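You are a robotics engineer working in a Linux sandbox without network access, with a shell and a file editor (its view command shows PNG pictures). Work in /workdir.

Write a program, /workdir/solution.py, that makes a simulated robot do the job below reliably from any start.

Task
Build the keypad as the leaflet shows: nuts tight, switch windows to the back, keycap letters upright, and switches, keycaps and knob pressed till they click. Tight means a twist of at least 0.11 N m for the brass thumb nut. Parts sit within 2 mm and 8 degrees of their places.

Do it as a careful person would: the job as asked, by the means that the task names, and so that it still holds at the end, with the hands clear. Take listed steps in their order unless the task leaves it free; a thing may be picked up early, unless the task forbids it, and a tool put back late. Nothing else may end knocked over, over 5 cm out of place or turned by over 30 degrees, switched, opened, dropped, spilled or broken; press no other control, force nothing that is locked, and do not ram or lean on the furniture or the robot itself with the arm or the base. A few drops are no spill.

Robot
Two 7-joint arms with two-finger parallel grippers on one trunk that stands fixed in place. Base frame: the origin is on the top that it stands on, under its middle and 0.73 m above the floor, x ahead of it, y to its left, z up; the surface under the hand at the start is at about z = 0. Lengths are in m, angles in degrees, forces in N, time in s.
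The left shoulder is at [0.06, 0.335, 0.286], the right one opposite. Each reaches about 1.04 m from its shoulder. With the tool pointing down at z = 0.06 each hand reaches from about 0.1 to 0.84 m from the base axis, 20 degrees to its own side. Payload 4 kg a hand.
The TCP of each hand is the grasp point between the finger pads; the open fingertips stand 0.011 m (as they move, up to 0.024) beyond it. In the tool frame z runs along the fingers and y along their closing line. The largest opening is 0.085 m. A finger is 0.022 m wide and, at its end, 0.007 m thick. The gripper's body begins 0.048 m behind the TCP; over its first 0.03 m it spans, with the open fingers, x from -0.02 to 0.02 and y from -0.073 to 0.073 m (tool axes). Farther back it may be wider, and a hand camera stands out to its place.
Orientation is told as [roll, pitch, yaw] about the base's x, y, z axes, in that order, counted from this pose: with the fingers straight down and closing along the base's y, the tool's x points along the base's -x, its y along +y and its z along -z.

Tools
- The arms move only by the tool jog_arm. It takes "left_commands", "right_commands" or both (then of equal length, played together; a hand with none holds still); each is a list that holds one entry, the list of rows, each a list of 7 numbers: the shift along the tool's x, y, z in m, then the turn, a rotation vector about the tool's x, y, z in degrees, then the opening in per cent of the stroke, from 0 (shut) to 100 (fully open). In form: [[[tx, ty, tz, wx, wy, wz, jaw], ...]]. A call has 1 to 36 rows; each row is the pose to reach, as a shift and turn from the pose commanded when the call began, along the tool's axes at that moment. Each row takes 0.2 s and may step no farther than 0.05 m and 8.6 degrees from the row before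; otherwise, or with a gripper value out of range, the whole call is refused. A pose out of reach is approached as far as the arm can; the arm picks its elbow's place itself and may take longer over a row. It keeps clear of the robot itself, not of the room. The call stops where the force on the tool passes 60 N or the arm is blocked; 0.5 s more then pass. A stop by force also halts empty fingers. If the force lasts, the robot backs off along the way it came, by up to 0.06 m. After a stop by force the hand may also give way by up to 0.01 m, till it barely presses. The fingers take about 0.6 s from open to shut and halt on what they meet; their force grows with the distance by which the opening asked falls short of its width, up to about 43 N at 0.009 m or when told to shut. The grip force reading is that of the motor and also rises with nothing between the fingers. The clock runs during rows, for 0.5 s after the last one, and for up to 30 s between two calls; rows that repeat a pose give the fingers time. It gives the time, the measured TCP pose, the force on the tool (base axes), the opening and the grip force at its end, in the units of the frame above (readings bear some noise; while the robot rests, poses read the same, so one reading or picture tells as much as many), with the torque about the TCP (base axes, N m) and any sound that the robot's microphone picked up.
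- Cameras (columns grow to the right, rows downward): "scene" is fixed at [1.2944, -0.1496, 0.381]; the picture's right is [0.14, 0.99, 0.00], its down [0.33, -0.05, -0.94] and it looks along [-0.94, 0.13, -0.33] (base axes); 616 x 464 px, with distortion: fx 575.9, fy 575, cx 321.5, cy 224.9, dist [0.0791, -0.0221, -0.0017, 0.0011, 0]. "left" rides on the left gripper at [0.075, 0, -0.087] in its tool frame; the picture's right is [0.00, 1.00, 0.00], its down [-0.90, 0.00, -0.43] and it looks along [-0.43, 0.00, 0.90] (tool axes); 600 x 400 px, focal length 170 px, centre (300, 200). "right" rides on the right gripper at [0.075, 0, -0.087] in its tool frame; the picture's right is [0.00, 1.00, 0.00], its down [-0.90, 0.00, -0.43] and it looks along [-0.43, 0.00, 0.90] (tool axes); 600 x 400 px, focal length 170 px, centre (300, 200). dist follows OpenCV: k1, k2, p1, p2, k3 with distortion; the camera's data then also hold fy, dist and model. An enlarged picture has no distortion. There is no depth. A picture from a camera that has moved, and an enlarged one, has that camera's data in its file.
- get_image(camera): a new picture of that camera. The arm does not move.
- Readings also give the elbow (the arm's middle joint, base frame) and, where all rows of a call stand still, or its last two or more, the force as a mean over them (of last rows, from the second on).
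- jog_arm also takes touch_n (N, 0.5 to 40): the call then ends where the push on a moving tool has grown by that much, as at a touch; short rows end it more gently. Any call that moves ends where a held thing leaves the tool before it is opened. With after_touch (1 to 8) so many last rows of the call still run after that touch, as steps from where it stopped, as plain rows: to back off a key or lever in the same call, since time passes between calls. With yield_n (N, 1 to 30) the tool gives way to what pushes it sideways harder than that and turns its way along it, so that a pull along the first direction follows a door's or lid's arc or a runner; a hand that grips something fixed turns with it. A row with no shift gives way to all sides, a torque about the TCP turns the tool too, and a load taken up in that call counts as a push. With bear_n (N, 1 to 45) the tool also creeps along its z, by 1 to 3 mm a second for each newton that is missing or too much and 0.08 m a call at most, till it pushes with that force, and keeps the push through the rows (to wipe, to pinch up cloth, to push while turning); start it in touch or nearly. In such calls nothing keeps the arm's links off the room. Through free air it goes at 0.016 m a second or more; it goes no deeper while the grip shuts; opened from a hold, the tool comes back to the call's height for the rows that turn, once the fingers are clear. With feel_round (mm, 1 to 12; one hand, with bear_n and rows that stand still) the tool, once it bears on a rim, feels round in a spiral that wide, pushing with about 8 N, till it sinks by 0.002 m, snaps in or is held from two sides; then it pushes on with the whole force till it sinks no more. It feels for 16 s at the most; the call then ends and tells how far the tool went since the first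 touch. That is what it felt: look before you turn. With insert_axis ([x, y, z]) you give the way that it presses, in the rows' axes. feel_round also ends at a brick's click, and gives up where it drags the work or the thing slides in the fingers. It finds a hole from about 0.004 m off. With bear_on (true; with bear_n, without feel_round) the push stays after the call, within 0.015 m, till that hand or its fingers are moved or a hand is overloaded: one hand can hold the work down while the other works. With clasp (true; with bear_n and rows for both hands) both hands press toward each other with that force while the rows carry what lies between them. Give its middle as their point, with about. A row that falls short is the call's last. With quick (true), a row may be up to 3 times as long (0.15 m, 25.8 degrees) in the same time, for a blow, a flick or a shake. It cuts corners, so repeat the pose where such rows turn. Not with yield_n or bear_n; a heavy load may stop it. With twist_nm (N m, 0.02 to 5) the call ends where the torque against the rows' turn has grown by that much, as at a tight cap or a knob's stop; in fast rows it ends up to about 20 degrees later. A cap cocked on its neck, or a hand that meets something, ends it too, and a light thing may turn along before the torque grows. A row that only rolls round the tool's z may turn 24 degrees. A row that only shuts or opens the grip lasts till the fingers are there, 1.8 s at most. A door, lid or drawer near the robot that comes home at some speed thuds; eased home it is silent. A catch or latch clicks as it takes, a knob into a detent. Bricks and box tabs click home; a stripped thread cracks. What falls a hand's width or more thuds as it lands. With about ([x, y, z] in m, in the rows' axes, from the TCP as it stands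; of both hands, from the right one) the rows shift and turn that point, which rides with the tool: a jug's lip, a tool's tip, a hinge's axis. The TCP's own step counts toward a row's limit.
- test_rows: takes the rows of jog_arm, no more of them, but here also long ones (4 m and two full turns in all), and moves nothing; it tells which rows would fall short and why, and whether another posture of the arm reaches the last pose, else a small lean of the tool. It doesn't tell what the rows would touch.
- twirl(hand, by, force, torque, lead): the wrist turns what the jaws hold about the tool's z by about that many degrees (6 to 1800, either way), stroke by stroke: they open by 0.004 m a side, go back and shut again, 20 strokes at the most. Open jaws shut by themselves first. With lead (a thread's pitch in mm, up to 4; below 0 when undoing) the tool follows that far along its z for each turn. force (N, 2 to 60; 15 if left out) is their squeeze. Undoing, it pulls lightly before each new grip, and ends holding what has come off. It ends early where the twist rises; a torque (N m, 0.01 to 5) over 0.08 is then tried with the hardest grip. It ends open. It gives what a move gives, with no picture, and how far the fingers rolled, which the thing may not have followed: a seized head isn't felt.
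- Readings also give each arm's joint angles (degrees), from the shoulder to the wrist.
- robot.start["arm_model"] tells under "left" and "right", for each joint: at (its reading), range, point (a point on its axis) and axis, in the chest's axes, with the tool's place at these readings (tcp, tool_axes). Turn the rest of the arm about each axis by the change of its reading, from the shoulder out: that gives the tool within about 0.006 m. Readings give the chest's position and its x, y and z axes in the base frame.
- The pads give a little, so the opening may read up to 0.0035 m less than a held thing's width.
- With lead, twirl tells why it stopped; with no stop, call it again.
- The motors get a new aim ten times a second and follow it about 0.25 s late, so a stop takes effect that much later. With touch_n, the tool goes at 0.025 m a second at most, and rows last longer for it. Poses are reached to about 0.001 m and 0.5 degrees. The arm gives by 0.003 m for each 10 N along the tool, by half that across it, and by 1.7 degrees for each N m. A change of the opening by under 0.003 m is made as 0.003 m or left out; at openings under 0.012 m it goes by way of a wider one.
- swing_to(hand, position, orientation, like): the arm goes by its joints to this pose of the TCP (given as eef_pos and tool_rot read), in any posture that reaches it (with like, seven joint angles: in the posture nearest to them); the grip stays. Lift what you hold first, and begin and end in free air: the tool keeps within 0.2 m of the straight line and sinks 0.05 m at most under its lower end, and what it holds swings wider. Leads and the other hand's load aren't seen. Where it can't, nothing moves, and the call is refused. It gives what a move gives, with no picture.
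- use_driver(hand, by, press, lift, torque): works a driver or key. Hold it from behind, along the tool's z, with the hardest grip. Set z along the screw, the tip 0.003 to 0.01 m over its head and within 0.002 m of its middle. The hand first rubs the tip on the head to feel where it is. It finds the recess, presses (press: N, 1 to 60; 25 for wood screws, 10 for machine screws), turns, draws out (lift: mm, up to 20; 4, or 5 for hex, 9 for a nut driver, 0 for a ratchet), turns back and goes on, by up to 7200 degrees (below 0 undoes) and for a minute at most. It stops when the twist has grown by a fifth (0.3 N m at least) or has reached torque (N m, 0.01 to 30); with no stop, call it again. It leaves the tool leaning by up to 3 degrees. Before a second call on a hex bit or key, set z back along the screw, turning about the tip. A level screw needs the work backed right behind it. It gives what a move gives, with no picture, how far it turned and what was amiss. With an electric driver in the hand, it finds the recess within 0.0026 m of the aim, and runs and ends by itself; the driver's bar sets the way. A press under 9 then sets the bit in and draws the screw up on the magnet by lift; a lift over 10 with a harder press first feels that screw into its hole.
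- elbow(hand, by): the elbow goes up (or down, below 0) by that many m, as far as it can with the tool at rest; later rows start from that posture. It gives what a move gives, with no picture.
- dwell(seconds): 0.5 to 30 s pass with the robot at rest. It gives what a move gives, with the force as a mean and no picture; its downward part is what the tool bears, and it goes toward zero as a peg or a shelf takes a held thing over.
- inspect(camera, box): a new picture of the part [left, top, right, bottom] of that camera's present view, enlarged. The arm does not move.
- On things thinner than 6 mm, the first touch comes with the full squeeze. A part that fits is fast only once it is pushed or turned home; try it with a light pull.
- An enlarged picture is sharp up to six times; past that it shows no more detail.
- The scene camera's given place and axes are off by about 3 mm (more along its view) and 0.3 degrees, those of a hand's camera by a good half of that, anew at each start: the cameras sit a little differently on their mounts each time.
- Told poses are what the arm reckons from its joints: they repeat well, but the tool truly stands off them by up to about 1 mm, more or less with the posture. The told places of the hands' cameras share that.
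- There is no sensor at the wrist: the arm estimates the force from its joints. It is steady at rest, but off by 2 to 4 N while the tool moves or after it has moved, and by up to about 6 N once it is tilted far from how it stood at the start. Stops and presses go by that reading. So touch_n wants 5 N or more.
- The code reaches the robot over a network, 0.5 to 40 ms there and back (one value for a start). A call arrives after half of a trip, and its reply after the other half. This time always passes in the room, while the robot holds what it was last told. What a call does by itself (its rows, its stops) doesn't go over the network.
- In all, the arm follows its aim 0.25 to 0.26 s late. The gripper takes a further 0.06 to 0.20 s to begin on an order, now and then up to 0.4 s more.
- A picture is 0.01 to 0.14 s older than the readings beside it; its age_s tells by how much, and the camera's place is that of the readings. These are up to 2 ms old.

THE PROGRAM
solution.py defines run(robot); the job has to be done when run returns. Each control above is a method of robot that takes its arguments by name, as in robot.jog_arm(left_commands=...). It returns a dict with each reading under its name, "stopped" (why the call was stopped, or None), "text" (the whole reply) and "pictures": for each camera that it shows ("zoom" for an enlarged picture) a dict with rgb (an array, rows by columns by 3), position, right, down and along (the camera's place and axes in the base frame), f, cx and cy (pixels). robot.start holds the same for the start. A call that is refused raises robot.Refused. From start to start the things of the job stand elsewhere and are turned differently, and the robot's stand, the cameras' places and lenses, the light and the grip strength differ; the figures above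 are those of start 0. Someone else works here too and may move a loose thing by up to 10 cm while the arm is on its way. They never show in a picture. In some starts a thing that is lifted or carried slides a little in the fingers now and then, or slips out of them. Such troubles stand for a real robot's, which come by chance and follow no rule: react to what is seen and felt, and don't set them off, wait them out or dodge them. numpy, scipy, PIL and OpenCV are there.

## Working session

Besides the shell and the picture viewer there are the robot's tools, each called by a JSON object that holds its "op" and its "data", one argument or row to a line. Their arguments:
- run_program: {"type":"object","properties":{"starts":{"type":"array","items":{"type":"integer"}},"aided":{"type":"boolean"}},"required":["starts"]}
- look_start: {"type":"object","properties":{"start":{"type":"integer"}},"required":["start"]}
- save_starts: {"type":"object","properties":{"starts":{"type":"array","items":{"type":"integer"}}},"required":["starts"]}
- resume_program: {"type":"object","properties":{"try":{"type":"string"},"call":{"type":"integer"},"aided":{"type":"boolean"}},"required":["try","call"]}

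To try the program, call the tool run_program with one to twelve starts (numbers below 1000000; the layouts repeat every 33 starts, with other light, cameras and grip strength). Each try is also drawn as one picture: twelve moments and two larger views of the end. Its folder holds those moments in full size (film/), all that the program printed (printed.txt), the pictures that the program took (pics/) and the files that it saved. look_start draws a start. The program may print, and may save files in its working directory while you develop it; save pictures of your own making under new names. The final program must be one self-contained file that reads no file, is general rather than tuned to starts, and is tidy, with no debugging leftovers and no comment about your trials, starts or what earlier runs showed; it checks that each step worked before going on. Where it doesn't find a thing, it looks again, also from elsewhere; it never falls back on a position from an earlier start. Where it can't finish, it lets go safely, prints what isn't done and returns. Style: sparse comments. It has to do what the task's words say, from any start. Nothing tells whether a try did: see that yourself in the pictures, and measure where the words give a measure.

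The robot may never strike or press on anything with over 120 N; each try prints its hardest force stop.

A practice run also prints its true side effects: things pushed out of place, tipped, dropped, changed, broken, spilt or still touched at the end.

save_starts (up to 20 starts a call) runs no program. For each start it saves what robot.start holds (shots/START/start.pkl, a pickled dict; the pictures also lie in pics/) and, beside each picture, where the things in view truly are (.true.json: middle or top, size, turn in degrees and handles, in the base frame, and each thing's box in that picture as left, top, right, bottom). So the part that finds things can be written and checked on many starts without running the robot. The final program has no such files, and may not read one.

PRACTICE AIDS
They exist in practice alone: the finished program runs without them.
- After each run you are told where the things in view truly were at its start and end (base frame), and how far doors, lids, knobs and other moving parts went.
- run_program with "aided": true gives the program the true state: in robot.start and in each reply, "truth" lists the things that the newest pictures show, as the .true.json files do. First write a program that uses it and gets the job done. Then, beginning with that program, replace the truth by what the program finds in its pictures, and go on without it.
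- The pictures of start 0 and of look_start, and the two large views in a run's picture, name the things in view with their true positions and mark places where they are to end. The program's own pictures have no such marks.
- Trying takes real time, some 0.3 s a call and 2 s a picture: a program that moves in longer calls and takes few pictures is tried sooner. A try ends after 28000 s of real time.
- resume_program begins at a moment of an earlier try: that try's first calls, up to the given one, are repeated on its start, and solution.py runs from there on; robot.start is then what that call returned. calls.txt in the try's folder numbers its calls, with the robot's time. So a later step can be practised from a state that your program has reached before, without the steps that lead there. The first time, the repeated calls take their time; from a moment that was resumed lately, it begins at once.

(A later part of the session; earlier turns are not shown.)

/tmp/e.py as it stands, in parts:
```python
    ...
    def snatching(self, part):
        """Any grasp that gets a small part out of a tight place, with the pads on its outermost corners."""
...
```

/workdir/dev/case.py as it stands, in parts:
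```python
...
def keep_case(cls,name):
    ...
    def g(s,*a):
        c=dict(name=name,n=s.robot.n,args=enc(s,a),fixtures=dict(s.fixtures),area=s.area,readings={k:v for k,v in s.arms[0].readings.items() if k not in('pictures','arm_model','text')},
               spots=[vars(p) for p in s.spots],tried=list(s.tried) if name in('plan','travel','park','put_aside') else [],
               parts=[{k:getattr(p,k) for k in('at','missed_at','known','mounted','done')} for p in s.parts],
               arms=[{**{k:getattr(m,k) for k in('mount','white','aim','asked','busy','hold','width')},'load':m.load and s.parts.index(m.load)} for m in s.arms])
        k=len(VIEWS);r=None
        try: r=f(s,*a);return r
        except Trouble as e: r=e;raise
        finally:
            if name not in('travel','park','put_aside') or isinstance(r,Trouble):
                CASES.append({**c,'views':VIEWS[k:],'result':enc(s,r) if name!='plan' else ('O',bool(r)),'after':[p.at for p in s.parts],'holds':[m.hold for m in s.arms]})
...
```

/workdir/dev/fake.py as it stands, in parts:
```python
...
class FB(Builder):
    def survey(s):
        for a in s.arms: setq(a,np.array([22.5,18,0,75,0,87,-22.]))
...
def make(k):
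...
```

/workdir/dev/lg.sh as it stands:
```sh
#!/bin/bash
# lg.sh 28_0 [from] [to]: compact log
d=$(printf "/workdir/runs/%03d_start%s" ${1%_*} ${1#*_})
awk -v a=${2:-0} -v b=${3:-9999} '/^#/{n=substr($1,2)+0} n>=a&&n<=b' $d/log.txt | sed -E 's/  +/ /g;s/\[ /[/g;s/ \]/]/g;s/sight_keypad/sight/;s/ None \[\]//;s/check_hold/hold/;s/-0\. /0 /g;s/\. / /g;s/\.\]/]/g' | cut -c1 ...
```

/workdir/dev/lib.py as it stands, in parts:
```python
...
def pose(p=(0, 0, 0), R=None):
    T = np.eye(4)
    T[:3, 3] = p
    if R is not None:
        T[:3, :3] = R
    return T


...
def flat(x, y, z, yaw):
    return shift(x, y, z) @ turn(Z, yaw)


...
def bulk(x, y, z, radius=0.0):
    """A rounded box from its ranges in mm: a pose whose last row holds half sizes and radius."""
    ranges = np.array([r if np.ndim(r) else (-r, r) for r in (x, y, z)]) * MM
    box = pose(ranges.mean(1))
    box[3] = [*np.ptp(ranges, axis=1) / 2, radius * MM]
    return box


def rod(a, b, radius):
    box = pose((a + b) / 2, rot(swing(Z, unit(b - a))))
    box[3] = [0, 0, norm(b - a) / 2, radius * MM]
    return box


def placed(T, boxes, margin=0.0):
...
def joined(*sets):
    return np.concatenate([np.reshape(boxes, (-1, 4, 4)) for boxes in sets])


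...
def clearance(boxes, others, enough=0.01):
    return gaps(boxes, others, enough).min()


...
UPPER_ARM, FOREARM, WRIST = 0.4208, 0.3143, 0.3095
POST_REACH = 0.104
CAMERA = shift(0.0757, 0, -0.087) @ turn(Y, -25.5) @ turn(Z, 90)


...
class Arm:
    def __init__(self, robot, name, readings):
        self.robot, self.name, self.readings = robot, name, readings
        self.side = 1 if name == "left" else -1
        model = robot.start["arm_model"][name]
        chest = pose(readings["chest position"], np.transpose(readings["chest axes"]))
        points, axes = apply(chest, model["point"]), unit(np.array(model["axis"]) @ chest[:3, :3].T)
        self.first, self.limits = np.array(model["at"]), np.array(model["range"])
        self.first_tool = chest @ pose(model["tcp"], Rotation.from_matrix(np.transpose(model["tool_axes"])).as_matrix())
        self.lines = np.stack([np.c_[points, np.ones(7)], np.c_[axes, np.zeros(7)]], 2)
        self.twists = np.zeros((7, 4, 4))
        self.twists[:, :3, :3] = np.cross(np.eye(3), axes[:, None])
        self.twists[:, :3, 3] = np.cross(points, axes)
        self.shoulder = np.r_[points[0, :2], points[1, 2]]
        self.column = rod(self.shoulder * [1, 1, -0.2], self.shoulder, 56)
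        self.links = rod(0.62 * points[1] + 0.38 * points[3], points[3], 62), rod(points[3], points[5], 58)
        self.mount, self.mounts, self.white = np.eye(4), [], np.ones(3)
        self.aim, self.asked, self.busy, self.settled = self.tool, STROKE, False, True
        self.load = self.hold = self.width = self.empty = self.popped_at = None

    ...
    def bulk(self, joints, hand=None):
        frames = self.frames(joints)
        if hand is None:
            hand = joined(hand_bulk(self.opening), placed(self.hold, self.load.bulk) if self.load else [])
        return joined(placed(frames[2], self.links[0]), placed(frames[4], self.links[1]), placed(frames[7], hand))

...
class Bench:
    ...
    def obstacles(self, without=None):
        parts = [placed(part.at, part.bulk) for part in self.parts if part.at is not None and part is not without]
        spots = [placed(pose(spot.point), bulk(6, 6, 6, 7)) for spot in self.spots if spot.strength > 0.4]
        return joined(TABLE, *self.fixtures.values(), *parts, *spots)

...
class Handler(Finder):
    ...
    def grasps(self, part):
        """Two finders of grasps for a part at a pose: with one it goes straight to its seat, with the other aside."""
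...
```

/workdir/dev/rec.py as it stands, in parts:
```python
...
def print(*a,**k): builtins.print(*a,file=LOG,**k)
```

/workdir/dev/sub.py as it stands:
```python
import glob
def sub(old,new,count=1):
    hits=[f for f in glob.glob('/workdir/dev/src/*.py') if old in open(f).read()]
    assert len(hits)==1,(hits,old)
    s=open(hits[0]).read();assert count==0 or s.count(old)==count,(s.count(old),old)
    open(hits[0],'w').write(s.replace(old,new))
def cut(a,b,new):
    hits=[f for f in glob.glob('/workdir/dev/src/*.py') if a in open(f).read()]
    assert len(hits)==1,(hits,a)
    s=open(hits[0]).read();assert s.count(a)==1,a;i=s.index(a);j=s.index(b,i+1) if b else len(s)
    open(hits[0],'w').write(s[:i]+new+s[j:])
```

View /tmp/m.png

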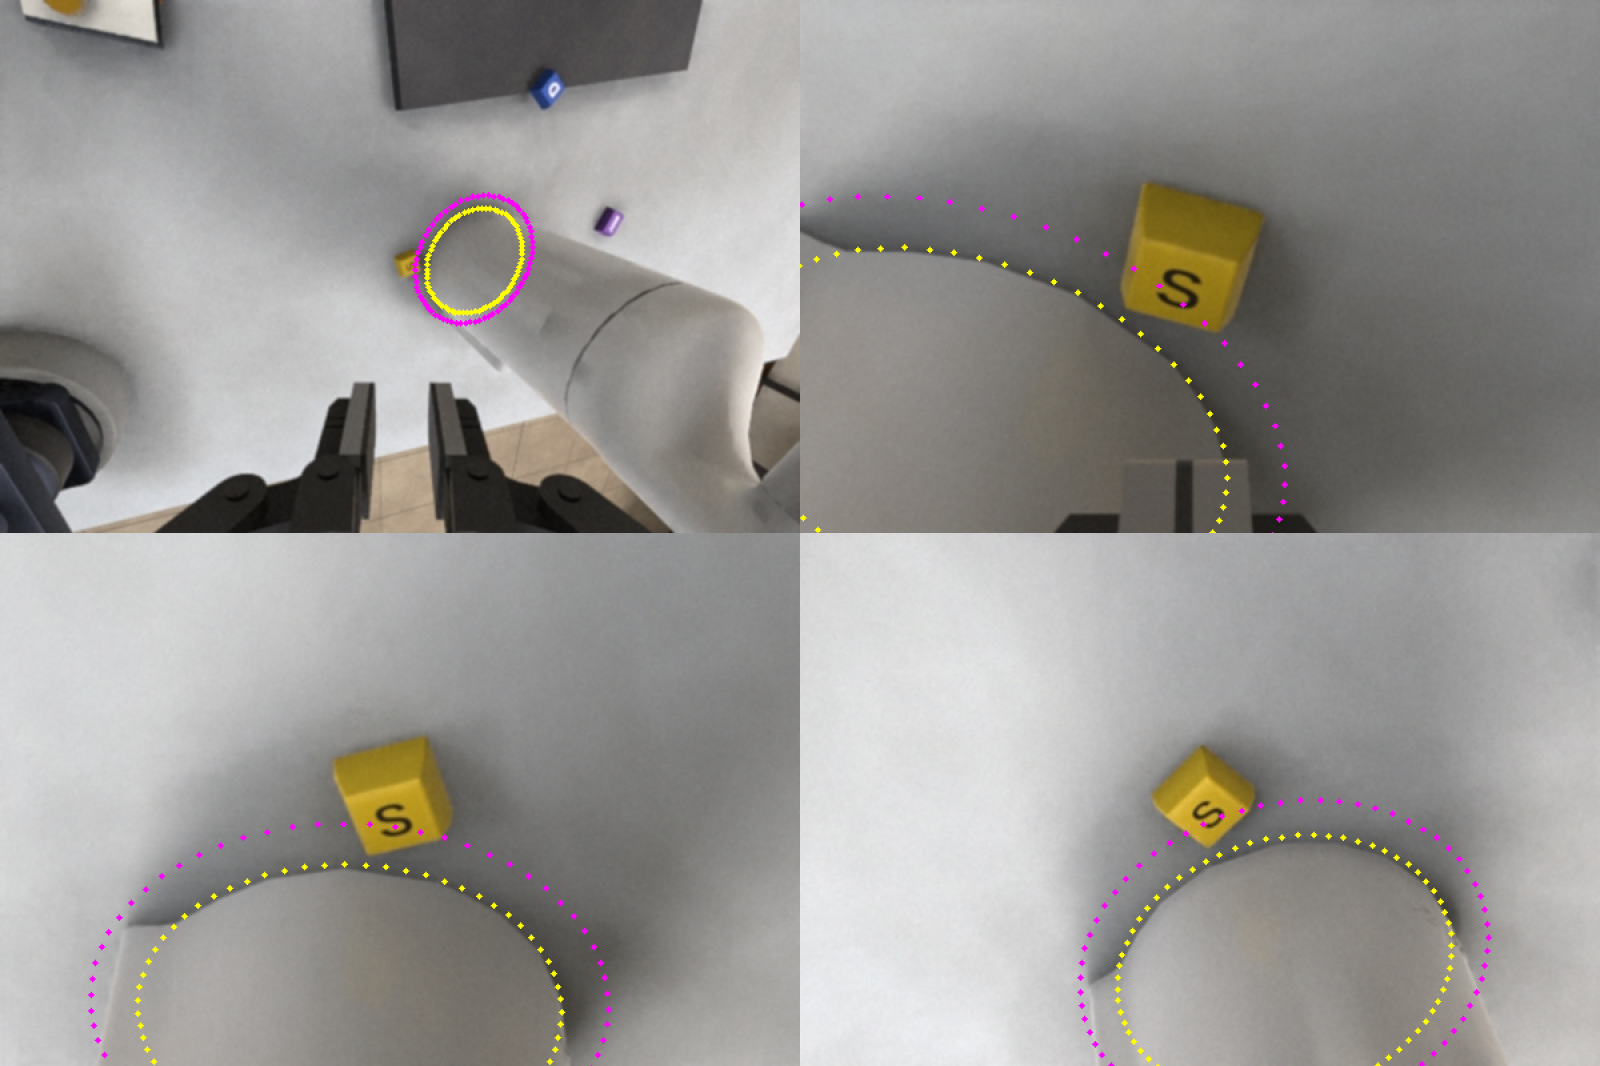

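```bash
cd /workdir/dev; cat rec.py e.py build.sh | cut -c1-200; python3 - <<'E'
from sub import *
sub('''        self.column = rod(self.shoulder * [1, 1, -0.2], self.shoulder, 56)
''','''        self.column = placed(pose(self.shoulder * [1, 1, 0]), COLUMN)
''')
sub('''POST_REACH = 0.104
''','''POST_REACH = 0.104
COLUMN = joined([bulk(0, 0, (-50, 200), 49), bulk((-54, 0), 28, (0, 115)), bulk(0, 0, (230, 286), 56)])
''')
E
bash build.sh; cat > /tmp/a.py <<'E'
from fake import *
from multiprocessing import Pool
B=make(15);B.survey()
for p in B.parts[1:]: p.at=None
P={p.name:p for p in B.parts}
def f(a):
    r,b=a;p=P['yellow keycap'];out=''
    for yaw in(0,30,60):
        p.at=flat(.06+r*np.cos(np.radians(b)),-.335+r*np.sin(np.radians(b)),0,b+yaw)
        if clearance(placed(p.at,p.bulk),B.obstacles(p)[1:])<0: out+='#';continue
        st,asd=B.grasps(p)
        out+='.' if asd(p.at,.0015) else 's' if B.snatching(p) else 'X'
    return out
bs=range(-90,181,22)
with Pool(2) as pl:
    print('    ',*['%3d'%b for b in bs])
    for r in(.062,.07,.078,.086): print('%4d'%(r*1e3),*pl.map(f,[(r,b) for b in bs],1),flush=True)
E
time OMP_NUM_THREADS=1 python3 - < /tmp/a.py
```

```text
import pickle,time,traceback
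np.set_printoptions(precision=2,suppress=True,linewidth=200)
T0=time.time();LIMIT=6500
class TimeUp(BaseException): pass
class Rec:
    def __init__(s,r):
        s.prefix=None
        if r.start['clock']>0:
            import sys;sys.path.insert(0,'/workdir/dev');from rp import Replay
            a,n=open('/workdir/dev/resume.txt').read().split();s.prefix=(a,int(n));r=Hybrid(Replay(a),int(n),r)
        s.r=r;s.start=r.start;s.Refused=r.Refused;s.log=[];s.n=0
    def __getattr__(s,n):
        f=getattr(s.r,n)
        def g(**k):
            s.n+=1
            if time.time()-T0>LIMIT: raise TimeUp()
            try: r=f(**k)
            except s.Refused as e: s.log.append((n,k,str(e)));raise
            s.log.append((n,k,{**r,'pictures':{c:{a:b for a,b in p.items() if a!='rgb'} for c,p in r.get('pictures',{}).items()}}));s.last=r
            return r
        return g
    def save(s): pickle.dump((s.start,s.log,s.prefix),open('rec.pkl','wb'))
def show(a,tag=''):
    r=a.readings
    extra=[l for l in r['text'].split('\n') if not l.startswith(('left_','right_','chest','clock','left joints allow','right joints allow'))]
    print(tag,'#%d'%a.robot.n,'t',r['clock'],a.tool[:3,3]/MM,'F',a.read('contact_force'),'w %.1f'%(a.opening/MM),a.read('grasp_force'),[e[:200].split(": the force on the tool ch")[0] for e in extra])
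def truth(B,*names):
    T={}
    for c in ('scene','left','right'):
        for t in B.robot.get_image(camera=c)['truth']: T[t['name'],tuple(t['centre'])]=t
    for t in T.values():
        if any(n in t['name'] for n in names): print('   truth',t['name'],t['centre'],t['yaw'],t['tilt'],t['foot_top_z'])
    return list(T.values())
NAMES={'base':'keypad base','board':'keypad circuit board','plate':'switch plate','nut':'brass thumb nut','knob':'volume knob'}
def tname(p): return NAMES.get(p.kind) or p.name.replace('switch','key switch')
class Hybrid:
    def __init__(s,old,n,new): s.old,s.N,s.new,s.start=old,n,new,old.start;s.Refused=old.Refused=new.Refused
    def __getattr__(s,name): return getattr(s.old if s.old.n<s.N else s.new,name)
import builtins,os
LOG=None if os.getcwd().endswith('dev') else open('log.txt','w',buffering=1)
def print(*a,**k): builtins.print(*a,file=LOG,**k)
def run(robot):
    B=Builder(Rec(robot))
    try: B.build();B.finish()
    except (Exception,TimeUp): traceback.print_exc(limit=-3,file=LOG)
    finally:
        builtins.print('NOT DONE',[p.name for p in B.parts if not p.done][:2]);B.robot.save()
#!/bin/bash
# build.sh [extra.py ...]: concatenates src/*.py (+ extras) into solution.py and dev/lib.py
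cd /workdir/dev
python3 - "$@" <<'P'
import glob,sys
s='\n\n\n'.join(open(f).read().strip('\n') for f in sorted(glob.glob('src/*.py')))+'\n'
open('lib.py','w').write(s)
for f in sys.argv[1:]: s+='\n\n'+open(f).read()
compile(s,'s','exec')
open('../solution.py','w').write(s)
P
     -90 -68 -46 -24  -2  20  42  64  86 108 130 152 174
  62 .XX XXX XXX XXX XXX X## X## ### ### ### X## ### ###
  70 ... ... .s. .ss .ss .ss XXX XXX XXX XXX XXX ### XXX
  78 ... ... ... ... ... ... ... .s. sss XXX .XX XXs .ss
  86 ... ... ... ... ... ... ... ... s.. s.. ..s ..s ...
real	0m33.600s
user	1m0.192s
sys	0m2.858s
```

```bash
cd /workdir/dev; sed -i "s/'busy','hold','width')/'busy','hold','width','empty')/; s/('at','missed_at','known'/('at','missed_at','laid_to','known'/" case.py; for k in nut yellow; do K=$k OMP_NUM_THREADS=1 python3 - '03[12]*' identify review check_hold < reg.py 2>&1 | cut -c1-140 | grep -v 'new None'; done;  W=115 bash lg.sh 32_117 615 800 | grep -v 'jog err\|sight\|TROUBLE'
```

```text
identify 113
   31_95#552 identify None right nut right nut [7.4 0. ]
   32_106#298 identify None right nut right nut [12.  0.]
   32_111#234 identify None left nut left nut [4.7 0. ]
   32_117#239 identify None right nut right nut [3.2 0. ]
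   32_119#209 identify None left nut left nut [12.  0.]
   32_119#315 identify None left nut left nut [11.5  0. ]
   32_119#355 identify None left nut left nut [7.4 0. ]
   32_119#688 identify None right nut right nut [11.9  0. ]
review 82
   31_49#212 review left nut [3.5 6.7]
   31_49#243 review left nut [0.  9.7]
   31_72#264 review right nut [ 0.  10.6]
   31_95#516 review right nut [1.6 0.4]
   32_101#274 review left nut [ 0.  10.8]
   32_111#236 review left nut [3.3 2.7]
   32_111#240 review left nut [3.4 2.7]
   32_113#330 review left nut [1.7 2.3]
   32_113#420 review right nut [2.6 2.9]
   32_117#262 review right nut [2.  2.1]
   32_118#178 review left nut [0.1 3.5]
   32_119#264 review left nut old ok new the left nut is not where it should be
   32_119#268 review left nut old ok new the left nut is not where it should be
   32_119#492 review right nut [2.7 2.4]
   32_119#496 review right nut [2.6 2.8]
check_hold 115
   31_33#161 check_hold left nut [0.8 0.2]
   31_33#168 check_hold left nut [0.6 0.1]
   31_33#253 check_hold right nut [0.6 0.1]
   31_34#166 check_hold left nut [0.6 0.1]
   31_34#260 check_hold right nut [0.6 0. ]
   31_49#231 check_hold left nut [0.9 0.1]
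   31_49#339 check_hold right nut [0.5 0. ]
   31_61#158 check_hold left nut [0.5 0.1]
   31_65#294 check_hold right nut [0.7 0.1]
   31_71#352 check_hold left nut [0.7 0.1]
   31_71#430 check_hold right nut [0.5 0. ]
   31_72#184 check_hold left nut [0.6 0.1]
   31_72#276 check_hold right nut [0.5 0. ]
   31_90#244 check_hold left nut [0.6 0.1]
   31_90#251 check_hold left nut [0.9 0.1]
   31_90#362 check_hold right nut [0.6 0. ]
   31_95#361 check_hold left nut [0.8 0.1]
   31_95#368 check_hold left nut [0.5 0.2]
   31_95#455 check_hold right nut [0.7 0. ]
   31_95#462 check_hold right nut [1.  0.1]
   31_95#477 check_hold right nut [2.4 3.7]
   31_95#481 check_hold right nut [1.1 0. ]
   31_95#521 check_hold right nut [ 5.2 22.4]
   31_95#541 check_hold right nut [9.9 8.4]
   31_95#565 check_hold right nut [0.5 0.1]
   31_95#580 check_hold right nut [0.5 0.1]
   32_101#279 check_hold left nut [1.3 0. ]
   32_106#158 check_hold left nut [0.5 0. ]
   32_106#165 check_hold left nut [0.6 0.1]
   32_106#288 check_hold right nut [10.1  3.5]
   32_106#325 check_hold right nut [ 6.1 13.6]
   32_106#334 check_hold right nut [0.6 0.1]
   32_106#356 check_hold right nut [0.5 0. ]
   32_106#373 check_hold right nut [0.6 0.5]
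   32_106#418 check_hold right nut [0.5 0. ]
   32_110#189 check_hold left nut [0.5 0.1]
   32_110#271 check_hold right nut [0.5 0.1]
   32_110#278 check_hold right nut [0.7 0.1]
   32_111#267 check_hold left nut [0.5 0. ]
   32_111#282 check_hold left nut [0.5 0.2]
   32_113#335 check_hold left nut [0.5 0.1]
   32_113#342 check_hold left nut [0.6 0.1]
   32_113#425 check_hold right nut [0.6 0.1]
   32_114#154 check_hold left nut [0.5 0. ]
   32_117#153 check_hold left nut [0.5 0.1]
   32_117#267 check_hold right nut [0.6 0. ]
   32_118#183 check_hold left nut [0.7 0. ]
   32_118#278 check_hold right nut [0.5 0.1]
   32_119#185 check_hold left nut [0.5 0. ]
   32_119#216 check_hold left nut [0.9 0. ]
   32_119#220 check_hold left nut [0.8 2.3]
   32_119#289 check_hold left nut [0.5 0.1]
   32_119#322 check_hold left nut [0.5 0.2]
   32_119#344 check_hold left nut [0.5 0.1]
   32_119#366 check_hold left nut [0.5 0.1]
   32_119#382 check_hold left nut [0.5 0. ]
   32_119#708 check_hold right nut [0.5 0. ]
identify 226
   31_65#734 identify None yellow keycap yellow keycap [  0.1 180. ]
   31_95#552 identify None right nut right nut [7.4 0. ]
   32_106#298 identify None right nut right nut [12.  0.]
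   32_111#234 identify None left nut left nut [4.7 0. ]
   32_117#239 identify None right nut right nut [3.2 0. ]
   32_117#394 identify None yellow switch yellow switch [ 0.5 90. ]
   32_117#653 identify None yellow keycap yellow keycap [ 0. 90.]
   32_117#690 identify None old None new yellow keycap
   32_119#209 identify None left nut left nut [12.  0.]
   32_119#315 identify None left nut left nut [11.5  0. ]
   32_119#355 identify None left nut left nut [7.4 0. ]
   32_119#688 identify None right nut right nut [11.9  0. ]
review 94
check_hold 157
   31_33#368 check_hold yellow switch [1. 0.]
   31_33#371 check_hold yellow switch [0.5 0.1]
   31_33#397 check_hold yellow switch [0.8 0.1]
   31_33#401 check_hold yellow switch [0.8 0.1]
   31_33#436 check_hold yellow switch [0.6 0. ]
   31_33#632 check_hold yellow keycap [0.5 0. ]
   31_33#654 check_hold yellow keycap [0.8 0. ]
   31_34#414 check_hold yellow switch [0.5 0.1]
   31_34#538 check_hold yellow keycap [0.7 0.1]
   31_49#494 check_hold yellow switch [0.5 0. ]
   31_49#539 check_hold yellow switch [0.6 0.1]
   31_49#568 check_hold yellow switch [0.5 0.2]
   31_49#611 check_hold yellow switch [0.5 0. ]
   31_49#630 check_hold yellow switch [0.6 0. ]
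   31_49#637 check_hold yellow switch [0.5 0. ]
   31_61#403 check_hold yellow switch [0.7 0.1]
   31_61#548 check_hold yellow keycap [0.5 0. ]
   31_61#566 check_hold yellow keycap [0.5 0.1]
   31_61#573 check_hold yellow keycap [0.7 0.1]
   31_65#439 check_hold yellow switch [0.5 0.1]
   31_65#760 check_hold yellow keycap [0.5 0.1]
   31_65#782 check_hold yellow keycap [0.5 0.1]
   31_71#572 check_hold yellow switch [0.7 0.1]
   31_71#741 check_hold yellow keycap [0.6 0.1]
   31_72#408 check_hold yellow switch [0.6 0. ]
   31_72#415 check_hold yellow switch [0.5 0.1]
   31_72#587 check_hold yellow keycap [0.5 0.1]
   31_72#602 check_hold yellow keycap [0.6 0. ]
   31_90#486 check_hold yellow switch [0.5 0.1]
   31_90#494 check_hold yellow switch [0.6 0. ]
   31_90#627 check_hold yellow keycap [0.7 0. ]
   31_95#1071 check_hold yellow keycap [1.1 0. ]
   31_95#1089 check_hold yellow keycap [0.7 0. ]
   32_101#537 check_hold yellow switch [0.6 0.1]
   32_101#594 check_hold yellow switch [0.8 0.1]
   32_101#616 check_hold yellow switch [0.5 0. ]
   32_101#736 check_hold yellow keycap [0.5 0. ]
   32_106#543 check_hold yellow switch [0.6 0.1]
   32_106#705 check_hold yellow keycap [0.5 0. ]
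   32_110#405 check_hold yellow switch [1. 0.]
   32_110#582 check_hold yellow keycap [0.5 0. ]
   32_110#600 check_hold yellow keycap [0.5 0. ]
   32_110#608 check_hold yellow keycap [0.6 0. ]
   32_113#564 check_hold yellow switch [0.6 0.3]
   32_113#567 check_hold yellow switch [0.5 0.2]
   32_113#582 check_hold yellow switch [0.5 0.1]
   32_113#776 check_hold yellow keycap [0.8 0. ]
   32_113#812 check_hold yellow keycap [0.5 0. ]
   32_113#819 check_hold yellow keycap [0.9 0. ]
   32_114#365 check_hold yellow switch [0.5 0. ]
   32_117#376 check_hold yellow switch [0.7 0.2]
   32_117#406 check_hold yellow switch [1.1 0.3]
   32_117#442 check_hold yellow switch [0.6 0.1]
   32_117#449 check_hold yellow switch [0.6 0.1]
   32_117#598 check_hold yellow keycap [0.6 0.1]
   32_117#602 check_hold yellow keycap [0.5 0.1]
   32_117#640 check_hold yellow keycap [0.6 0. ]
   32_117#644 check_hold yellow keycap [0.6 1.6]
   32_117#661 check_hold yellow keycap [1.  0.1]
   32_117#680 check_hold yellow keycap [0.8 0. ]
   32_117#785 check_hold yellow keycap [0.5 0.1]
   32_117#805 check_hold yellow keycap [0.6 0. ]
   32_117#824 check_hold yellow keycap [0.5 0. ]
   32_117#832 check_hold yellow keycap [0.6 0.1]
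   32_117#894 check_hold yellow keycap [0.7 0.1]
   32_119#826 check_hold yellow switch [1.3 1.4]
   32_119#842 check_hold yellow switch [0.8 0. ]
   32_119#845 check_hold yellow switch [0.6 0.1]
   32_119#909 check_hold yellow switch [0.7 0.1]
   32_119#1092 check_hold yellow keycap [0.8 0.1]
   32_119#1099 check_hold yellow keycap [0.5 0. ]
#615 t908/1464 review yellow keycap [364.8 -61.5 0] y59 t0 ag1.00 
#620 t914/1470 hold w17.3 ag0.93 d[-0.1 0.1 -0.4] r[0 1 0] 
#621 LOST in swing_to w0.0 z86 True
#624 t922/1478 identify nothing yellow [0.41 0 0.03] 
#627 t925/1481 identify nothing yellow [0.27 0.06 0.01] 
#633 t932/1487 identify yellow keycap [359.2 -1.6 10.5] y-161 t180 
#633 t932/1487 plan yellow keycap l c24.1 lean10 pitch170 tip[1.9 0 6.5] 
#637 t938/1491 review yellow keycap [359.1 -1.2 10.5] y-161 t180 ag0.96 
#642 t944/1496 hold w18.0 ag0.92 d[0.6 0.1 -0.2] r[0 1.4 0] 
#646 t949/1503 hold w18.0 ag0.79 d[-0.1 -0.1 0.5] r[0 -0.5 -0] 
#649 t955/1508 put_aside 
#653 t962/1512 identify yellow keycap [442.7 -70.5 9.5] y-130 t105 
#653 t962/1512 plan yellow keycap l c7.9 lean25 pitch80 tip[-1.5 0 8.4] 
#658 t971/1517 review yellow keycap [442.3 -72 9.5] y-129 t105 ag0.96 
#663 t977/1523 hold w18.0 ag0.66 d[-0.3 0.3 -0.3] r[0 -0.6 0] 
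#663 LETTER DIFFERS yellow keycap
#666 t991/1538 hold w17.6 ag0.82 d[-2.7 0 -0.8] r[-0.2 -2.9 0.2] 
#666 LETTER DIFFERS yellow keycap
#669 t997/1542 put_aside 
#673 t1002/1545 identify yellow keycap [485.3 -30.8 0] y50 t0 
#673 t1002/1546 plan yellow keycap l c4.3 lean0 pitch0 tip[2.5 0 2.1] 
#677 t1006/1548 review yellow keycap [485.4 -31.1 0] y50 t0 ag0.99 
#682 t1012/1553 hold w17.3 ag1.00 d[0.5 -0.1 0.3] r[-0.1 -0.6 0] 
#683 LOST in swing_to w0.0 z89 True
#687 t1024/1564 identify nothing yellow [0.41 0 0.03] 
#690 t1027/1568 identify nothing yellow [0.42 0.07 0.03] 
#694 t1033/1573 identify nothing yellow [0.47 0.14 0.03] 
#697 t1037/1576 identify nothing yellow [0.26 0.06 0.01] 
#703 t1044/1582 identify nothing yellow [0.41 0 0.03] 
#706 t1047/1586 identify nothing yellow [0.42 0.08 0.03] 
#709 t1051/1589 identify nothing yellow [0.47 0.14 0.03] 
#754 t1094/1623 survey 4 spots 
#757 t1100/1627 identify yellow keycap [476.4 -150 10.5] y-12 t180 
#757 t1100/1627 plan yellow keycap r c24.0 lean10 pitch170 tip[1.9 0 6.5] 
#761 t1105/1630 review yellow keycap [476.3 -149.9 10.5] y-12 t180 ag0.96 
#766 t1112/1635 hold w18.0 ag0.98 d[0.2 0 -0.4] r[0 1.8 0] 
#770 t1122/1648 hold w18.0 ag0.97 d[0.4 -0.4 -0.3] r[-0.1 -0.8 0.1] 
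#773 t1129/1653 put_aside 
#777 t1136/1658 identify yellow keycap [369.5 -63.9 9.5] y-30 t105 
#777 t1136/1659 plan yellow keycap r c8.3 lean25 pitch80 tip[1.5 0 8.4] 
#782 t1146/1664 review yellow keycap [369 -62.4 9.5] y-30 t105 ag0.95 
#787 t1153/1669 hold w18.0 ag0.82 d[0.4 0.1 0.2] r[0.1 -1.9 -0.1] 
#787 LETTER DIFFERS yellow keycap
#791 t1160/1678 hold w18.0 ag0.88 d[-0.1 -0.2 -0.1] r[0.1 -0.2 -0.1] 
#791 LETTER DIFFERS yellow keycap
#794 t1166/1682 put_aside 
#798 t1172/1687 identify yellow keycap [338.2 72.9 0] y-9 t0 
#798 t1172/1687 plan yellow keycap l c5.1 lean0 pitch0 tip[2.5 0 2.1] 
```

```bash
cd /workdir/dev; time OMP_NUM_THREADS=1 python3 fake.py 2>&1 | tail -40 | cut -c1-130
```

```text
0 cpu9 sw312 [] ['blue swit p90>t104', 'blue swit p80>t15']
1 cpu7 sw292 [] ['blue keyc p170>t105', 'blue keyc p80>t15']
2 cpu7 sw281 [] ['left nut p20>t0']
3 cpu10 sw299 [] ['base p0>t0', 'blue swit p10>t0', 'knob p20>t0']
4 cpu16 sw366 [] ['base p0>t0', 'right nut p50>t0', 'yellow sw p120>t104', 'yellow sw p80>t30', 'red switc p60>t15', 'yellow ke p2
5 cpu15 sw411 [] ['left nut p0>t0', 'green swi p10>t0', 'red switc p0>t0', 'yellow ke p30>t0', 'blue keyc p0>t0', 'red keyca p170>
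6 cpu13 sw297 [] ['base p0>t0', 'red switc p0>t0', 'yellow ke p20>t0']
7 cpu8 sw290 [] ['green swi p30>t0', 'yellow sw p20>t0']
8 cpu10 sw283 [] ['base p0>t0', 'plate p40>t0']
9 cpu13 sw335 [] ['base p0>t0', 'yellow sw p10>t0', 'red keyca p10>t0', 'purple ke p170>t105', 'purple ke p60>t15']
10 cpu14 sw313 [] ['base p0>t0', 'yellow ke p10>t0', 'red keyca p0>t0']
11 cpu9 sw284 [] ['green swi p20>t0', 'red switc p20>t0']
12 cpu6 sw299 [] []
13 cpu9 sw331 [] ['blue swit p80>t15']
14 cpu8 sw298 [] ['blue swit p40>t0', 'blue keyc p10>t0', 'red keyca p20>t0']
15 cpu8 sw330 [] ['yellow ke p60>t0']
16 cpu8 sw290 [] ['board p30>t0', 'plate p30>t0', 'left nut p30>t0']
17 cpu17 sw351 [] ['green swi p80>t15', 'yellow sw p10>t0', 'the right arm has no free way', 'knob p30>t0']
18 cpu10 sw310 [] ['yellow sw p40>t0', 'red switc p40>t0', 'yellow ke p30>t0']
19 cpu7 sw295 [] ['board p30>t0']
20 cpu12 sw294 [] ['base p0>t0', 'left nut p30>t0', 'purple sw p80>t15']
21 cpu8 sw313 [] ['yellow ke p10>t0']
22 cpu13 sw293 [] ['base p0>t0', 'board p20>t0', 'plate p20>t0']
23 cpu10 sw318 [] ['base p0>t0']
24 cpu12 sw339 [] ['base p20>t0', 'purple ke p10>t0']
25 cpu10 sw302 [] ['base p0>t0', 'board p20>t0']
26 cpu14 sw343 [] ['base p0>t0', 'blue swit p100>t104', 'blue swit p80>t15', 'purple sw p20>t0']
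27 cpu12 sw359 [] ['base p0>t0', 'red switc p20>t0', 'yellow ke p30>t0', 'purple ke p20>t0']
28 cpu10 sw277 [] ['green key p20>t0', 'purple ke p0>t0']
29 cpu11 sw298 [] ['green swi p80>t15', 'blue swit p110>t104', 'blue swit p80>t30', 'blue keyc p0>t0']
30 cpu10 sw271 [] ['blue keyc p10>t0']
31 cpu8 sw289 [] ['blue swit p0>t0']
32 cpu25 sw426 [] ['base p0>t0', 'board p40>t0', 'yellow sw p10>t0', 'yellow ke p60>t0']
real	3m31.778s
user	6m29.653s
sys	0m3.509s
```

```bash
cd /workdir/dev; ls; ls src; wc -l src/*.py; cat build.sh; ls ../runs | tail -15
```

```text
ba.py
big.py
build.sh
case.py
cs.py
cu.py
dbg.py
e.py
err.py
exp.sh
fake.py
g1.pkl
g1.py
g2.py
g3.py
g5.py
geo1.pkl
geo3.pkl
geo4.pkl
geo5.pkl
hold.py
idt.py
k1.py
lay.py
lg.sh
lib.py
mem.py
mont.py
mv3.pkl
mv4.pkl
nuts.py
re.sh
rec.py
reg.py
resume.txt
rp.py
snap
src
st.py
sub.py
sv.py
tm.py
tq.py
tr.sh
wk.py
x1.py
xlib.py
00_head.py
05_boxes.py
10_shape.py
15_parts.py
20_fit.py
25_chart.py
30_arm.py
40_bench.py
45_survey.py
50_handle.py
60_build.py
   108 src/00_head.py
    61 src/05_boxes.py
   131 src/10_shape.py
   193 src/15_parts.py
   251 src/20_fit.py
   116 src/25_chart.py
   232 src/30_arm.py
   135 src/40_bench.py
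   240 src/45_survey.py
   197 src/50_handle.py
   310 src/60_build.py
  1974 total
#!/bin/bash
# build.sh [extra.py ...]: concatenates src/*.py (+ extras) into solution.py and dev/lib.py
cd /workdir/dev
python3 - "$@" <<'P'
import glob,sys
s='\n\n\n'.join(open(f).read().strip('\n') for f in sorted(glob.glob('src/*.py')))+'\n'
open('lib.py','w').write(s)
for f in sys.argv[1:]: s+='\n\n'+open(f).read()
compile(s,'s','exec')
open('../solution.py','w').write(s)
P
031_start71
031_start72
031_start89
031_start90
031_start95
032_start101
032_start106
032_start110
032_start111
032_start113
032_start114
032_start117
032_start118
032_start119
032_start122
```

```bash
cd /workdir/dev; bash build.sh rec.py dbg.py case.py e.py && cp ../solution.py snap/33.py; cat rec.py dbg.py case.py e.py | head -150
```

```text
import pickle,time,traceback
np.set_printoptions(precision=2,suppress=True,linewidth=200)
T0=time.time();LIMIT=6500
class TimeUp(BaseException): pass
class Rec:
    def __init__(s,r):
        s.prefix=None
        if r.start['clock']>0:
            import sys;sys.path.insert(0,'/workdir/dev');from rp import Replay
            a,n=open('/workdir/dev/resume.txt').read().split();s.prefix=(a,int(n));r=Hybrid(Replay(a),int(n),r)
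        s.r=r;s.start=r.start;s.Refused=r.Refused;s.log=[];s.n=0
    def __getattr__(s,n):
        f=getattr(s.r,n)
        def g(**k):
            s.n+=1
            if time.time()-T0>LIMIT: raise TimeUp()
            try: r=f(**k)
            except s.Refused as e: s.log.append((n,k,str(e)));raise
            s.log.append((n,k,{**r,'pictures':{c:{a:b for a,b in p.items() if a!='rgb'} for c,p in r.get('pictures',{}).items()}}));s.last=r
            return r
        return g
    def save(s): pickle.dump((s.start,s.log,s.prefix),open('rec.pkl','wb'))
def show(a,tag=''):
    r=a.readings
    extra=[l for l in r['text'].split('\n') if not l.startswith(('left_','right_','chest','clock','left joints allow','right joints allow'))]
    print(tag,'#%d'%a.robot.n,'t',r['clock'],a.tool[:3,3]/MM,'F',a.read('contact_force'),'w %.1f'%(a.opening/MM),a.read('grasp_force'),[e[:200].split(": the force on the tool ch")[0] for e in extra])
def truth(B,*names):
    T={}
    for c in ('scene','left','right'):
        for t in B.robot.get_image(camera=c)['truth']: T[t['name'],tuple(t['centre'])]=t
    for t in T.values():
        if any(n in t['name'] for n in names): print('   truth',t['name'],t['centre'],t['yaw'],t['tilt'],t['foot_top_z'])
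    return list(T.values())
NAMES={'base':'keypad base','board':'keypad circuit board','plate':'switch plate','nut':'brass thumb nut','knob':'volume knob'}
def tname(p): return NAMES.get(p.kind) or p.name.replace('switch','key switch')
class Hybrid:
    def __init__(s,old,n,new): s.old,s.N,s.new,s.start=old,n,new,old.start;s.Refused=old.Refused=new.Refused
    def __getattr__(s,name): return getattr(s.old if s.old.n<s.N else s.new,name)
import builtins,os
LOG=None if os.getcwd().endswith('dev') else open('log.txt','w',buffering=1)
def print(*a,**k): builtins.print(*a,file=LOG,**k)
OUT=''
_fit=fit
LAST={}
def fit(shape,guess,views,*a,**k):
    r=_fit(shape,guess,views,*a,**k)
    if not(LAST and LAST['views'] is views and LAST['shape'] is shape and LAST['ag']>r[1]): LAST.update(shape=shape,guess=guess,views=views,T=r[0],ag=r[1],screens=k.get('screens',()))
    return r
def hook(cls,name,after):
    f=getattr(cls,name)
    def g(s,*a,**k):
        t0=time.process_time();r=None
        try: r=f(s,*a,**k);return r
        except Trouble as e: r=e;raise
        finally:
            try: msg=after(s,r,*a)
            except Exception as e: msg='?'+repr(e)
            if name in('locate','identify','review','check_hold','sight_keypad','height') and LAST: overlay(OUT+'o%d%s'%(s.robot.n,'h'*(name=='height')))
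            if msg is not None: print('#%d t%.0f/%.0f'%(s.robot.n,s.arms[0].readings['clock'],time.time()-T0),name,msg,'!! %s'%r if isinstance(r,Trouble) else '','cpu%.0f'%(time.process_time()-t0) if time.process_time()-t0>4 else '')
    setattr(cls,name,g)
def fitmsg(R=np.eye(3)):
    L=LAST;m=L['shape'].middle
    return 'ag%.2f d%s r%s'%(L['ag'],np.round(R.T@(apply(L['T'],m)-apply(L['guess'],m))/MM,1),np.round(np.degrees(R.T@rotvec(L['T']@inv(L['guess']))),1))
def pz(T): return '%s y%.0f t%.0f'%(np.round(T[:3,3]/MM,1),heading(T),angle(T[:3,2],Z)) if T is not None else 'None'
def st(r): return '%s c%.1f lean%.0f pitch%.0f tip%s'%(r.arm.name[0],r.cost,angle((r.at@r.grip)[:3,2],-Z),angle(r.grip[:3,2],-Z),np.round(apply(r.grip,fingertip(r.width)*Z)/MM,1)) if isinstance(r,Stance) else ''
hook(Finder,'survey',lambda s,r:'%d spots'%len(s.spots))
hook(Finder,'locate',lambda s,r,p,v:p.name+' '+pz(r))
hook(Finder,'identify',lambda s,r,c,pt,v:r[0].name+' '+pz(r[1]) if r else 'nothing %s %s'%(c[0].paint,pt))
hook(Finder,'review',lambda s,r,a,p:p.name+' '+pz(p.at)+' ag%.2f'%LAST['ag'])
hook(Handler,'plan',lambda s,r,p:p.name+' '+st(r))
_ch=Handler.check_hold
def ch(s,a,*x):
    g=a.tool@a.hold;_ch(s,a,*x);T=a.tool@a.hold;LAST.update(shape=a.load.detail,guess=g,T=T,ag=_fit(a.load.detail,T,LAST['views'],[.01]*6)[1])
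Handler.check_hold=ch
hook(Handler,'check_hold',lambda s,r,a,*_:'w%.1f '%(a.opening/MM)+fitmsg(a.tool[:3,:3]))
hook(Builder,'height',lambda s,r,a,p:p.name+' %.2f '%(r/MM)+fitmsg())
hook(Builder,'turning',lambda s,r,n,*_:'%s half%.0f / %s'%(st(r[0]),r[1],st(r[2])) if r and n.mounted else None)
_ti=Arm.tighten
def ti(s,d):
    r=_ti(s,d);print('#%d'%s.robot.n,'  twirl',[l[:70] for l in s.robot.log[-2][2]['text'].split('\n') if not l.startswith(('left','right','chest','clock'))]);return r
Arm.tighten=ti
hook(Builder,'workable',lambda s,r,T:'%s %s'%(r,pz(T)))
hook(Handler,'put_aside',lambda s,r,a,*_:'')
hook(Builder,'sight_keypad',lambda s,r,a,*_:pz(s.base.at)+' '+fitmsg())
hook(Builder,'press',lambda s,r,a:'%s F%s'%(r,a.read('contact_force')))
_jog=Arm.jog
def jog(s,poses,*x,**o):
    r=_jog(s,poses,*x,**o)
    if o.get('touch_n')==15 and s.load or r['stopped'] or 'heard' in r['text'] and 'snap' not in r['text']: print('#%d'%s.robot.n,'  jog err',np.round((inv(poses[-1])@s.tool)[:3,3]/MM,1),'F',s.read('contact_force')@s.tool[:3,:3],str(r['stopped'])[:40],[l for l in r['text'].split('\n') if 'heard' in l])
    return r
Arm.jog=jog
def overlay(name,size=520):
    L=LAST;ims=[]
    for v in L['views'][:4]:
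        sh,T=L['shape'],L['T'];m=match_edges(sh,T,v,3,L['screens']);ok=(np.abs(edge_terms(sh,T,v,m)[0])<1.5)&(m[3]>.2)
        px=v.project(apply(T,sh.at[m[0]]));c=np.clip(v.project(apply(T,sh.corners)),0,v.size);lo,hi=c.min(0)-25,c.max(0)+25;s=size/(hi-lo).max()
        im=cv2.warpAffine(v.rgb*(.75+.25*v.free[...,None]),np.array([[s,0,-lo[0]*s],[0,s,-lo[1]*s]]),tuple(np.int32((hi-lo)*s)))
        im=np.uint8(np.clip((im/200)**.75*255,0,255))[...,::-1].copy()
        for p,o in zip((px-lo)*s,ok): cv2.circle(im,tuple(np.int32(p*16)),20,(255,255,0) if o else (255,0,255),-1,cv2.LINE_AA,4)
        ims.append(np.pad(im,((0,size+1-im.shape[0]),(0,0),(0,0))))
    cv2.imwrite(name+'.jpg',np.hstack(ims))
_call=Arm.call
def call(s,*a,**k):
    try: return _call(s,*a,**k)
    except Trouble: print('#%d'%s.robot.n,'LOST in',a[0],'w%.1f'%(s.opening/MM),'z%.0f'%(s.tool[2,3]/MM),'left the tool' in s.readings['text']);raise
Arm.call=call
hook(Builder,'push_home',lambda s,r,p:'%s %s'%(p.name,r))
_ch2=Handler.check_hold
def ch2(s,a,*x):
    _ch2(s,a,*x);T=a.tool@a.hold
    if apart(T,read_letter(a.load,T,LAST['views'][0]))[1]>10: print('#%d'%s.robot.n,'LETTER DIFFERS',a.load.name)
Handler.check_hold=ch2
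def attempt(s,step,*a):
    try: step(*a)
    except (Trouble,s.robot.Refused) as e: print('#%d'%s.robot.n,'TROUBLE',getattr(a[0],'name','') if a else '',':',e)
    except (ValueError,cv2.error): print('#%d'%s.robot.n,'TROUBLE bug');traceback.print_exc(limit=-3,file=LOG)
Builder.attempt=attempt
CASES=[];VIEWS=[]
_pic=Arm.picture
def pic(s,*a):
    v=_pic(s,*a);v.rec=(s.robot.n,s.mount,s.white,s.tool,s.opening);VIEWS.append(v.rec);return v
Arm.picture=pic
def keep_case(cls,name):
    f=getattr(cls,name)
    def enc(s,x):
        if isinstance(x,Part): return ('P',s.parts.index(x))
        if isinstance(x,Arm): return ('A',s.arms.index(x))
        if isinstance(x,View): return ('V',x.rec)
        if isinstance(x,(list,tuple)): return ('L',[enc(s,y) for y in x])
        return ('O',None if isinstance(x,Shape) or callable(x) else str(x) if isinstance(x,Exception) else x)
    def g(s,*a):
        c=dict(name=name,n=s.robot.n,args=enc(s,a),fixtures=dict(s.fixtures),area=s.area,readings={k:v for k,v in s.arms[0].readings.items() if k not in('pictures','arm_model','text')},
               spots=[vars(p) for p in s.spots],tried=list(s.tried) if name in('plan','travel','park','put_aside') else [],
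               parts=[{k:getattr(p,k) for k in('at','missed_at','laid_to','known','mounted','done')} for p in s.parts],
               arms=[{**{k:getattr(m,k) for k in('mount','white','aim','asked','busy','hold','width','empty')},'load':m.load and s.parts.index(m.load)} for m in s.arms])
        k=len(VIEWS);r=None
        try: r=f(s,*a);return r
        except Trouble as e: r=e;raise
        finally:
            if name not in('travel','park','put_aside') or isinstance(r,Trouble):
                CASES.append({**c,'views':VIEWS[k:],'result':enc(s,r) if name!='plan' else ('O',bool(r)),'after':[p.at for p in s.parts],'holds':[m.hold for m in s.arms]})
    setattr(cls,name,g)
for _n in('locate','identify','review','check_hold','sight_keypad','height','plan','travel','park','put_aside'): keep_case(Builder,_n)
_save=Rec.save
def save(s): _save(s);pickle.dump(CASES,open('cases.pkl','wb'))
Rec.save=save
def run(robot):
    B=Builder(Rec(robot))
    try: B.build();B.finish()
    except (Exception,TimeUp): traceback.print_exc(limit=-3,file=LOG)
```

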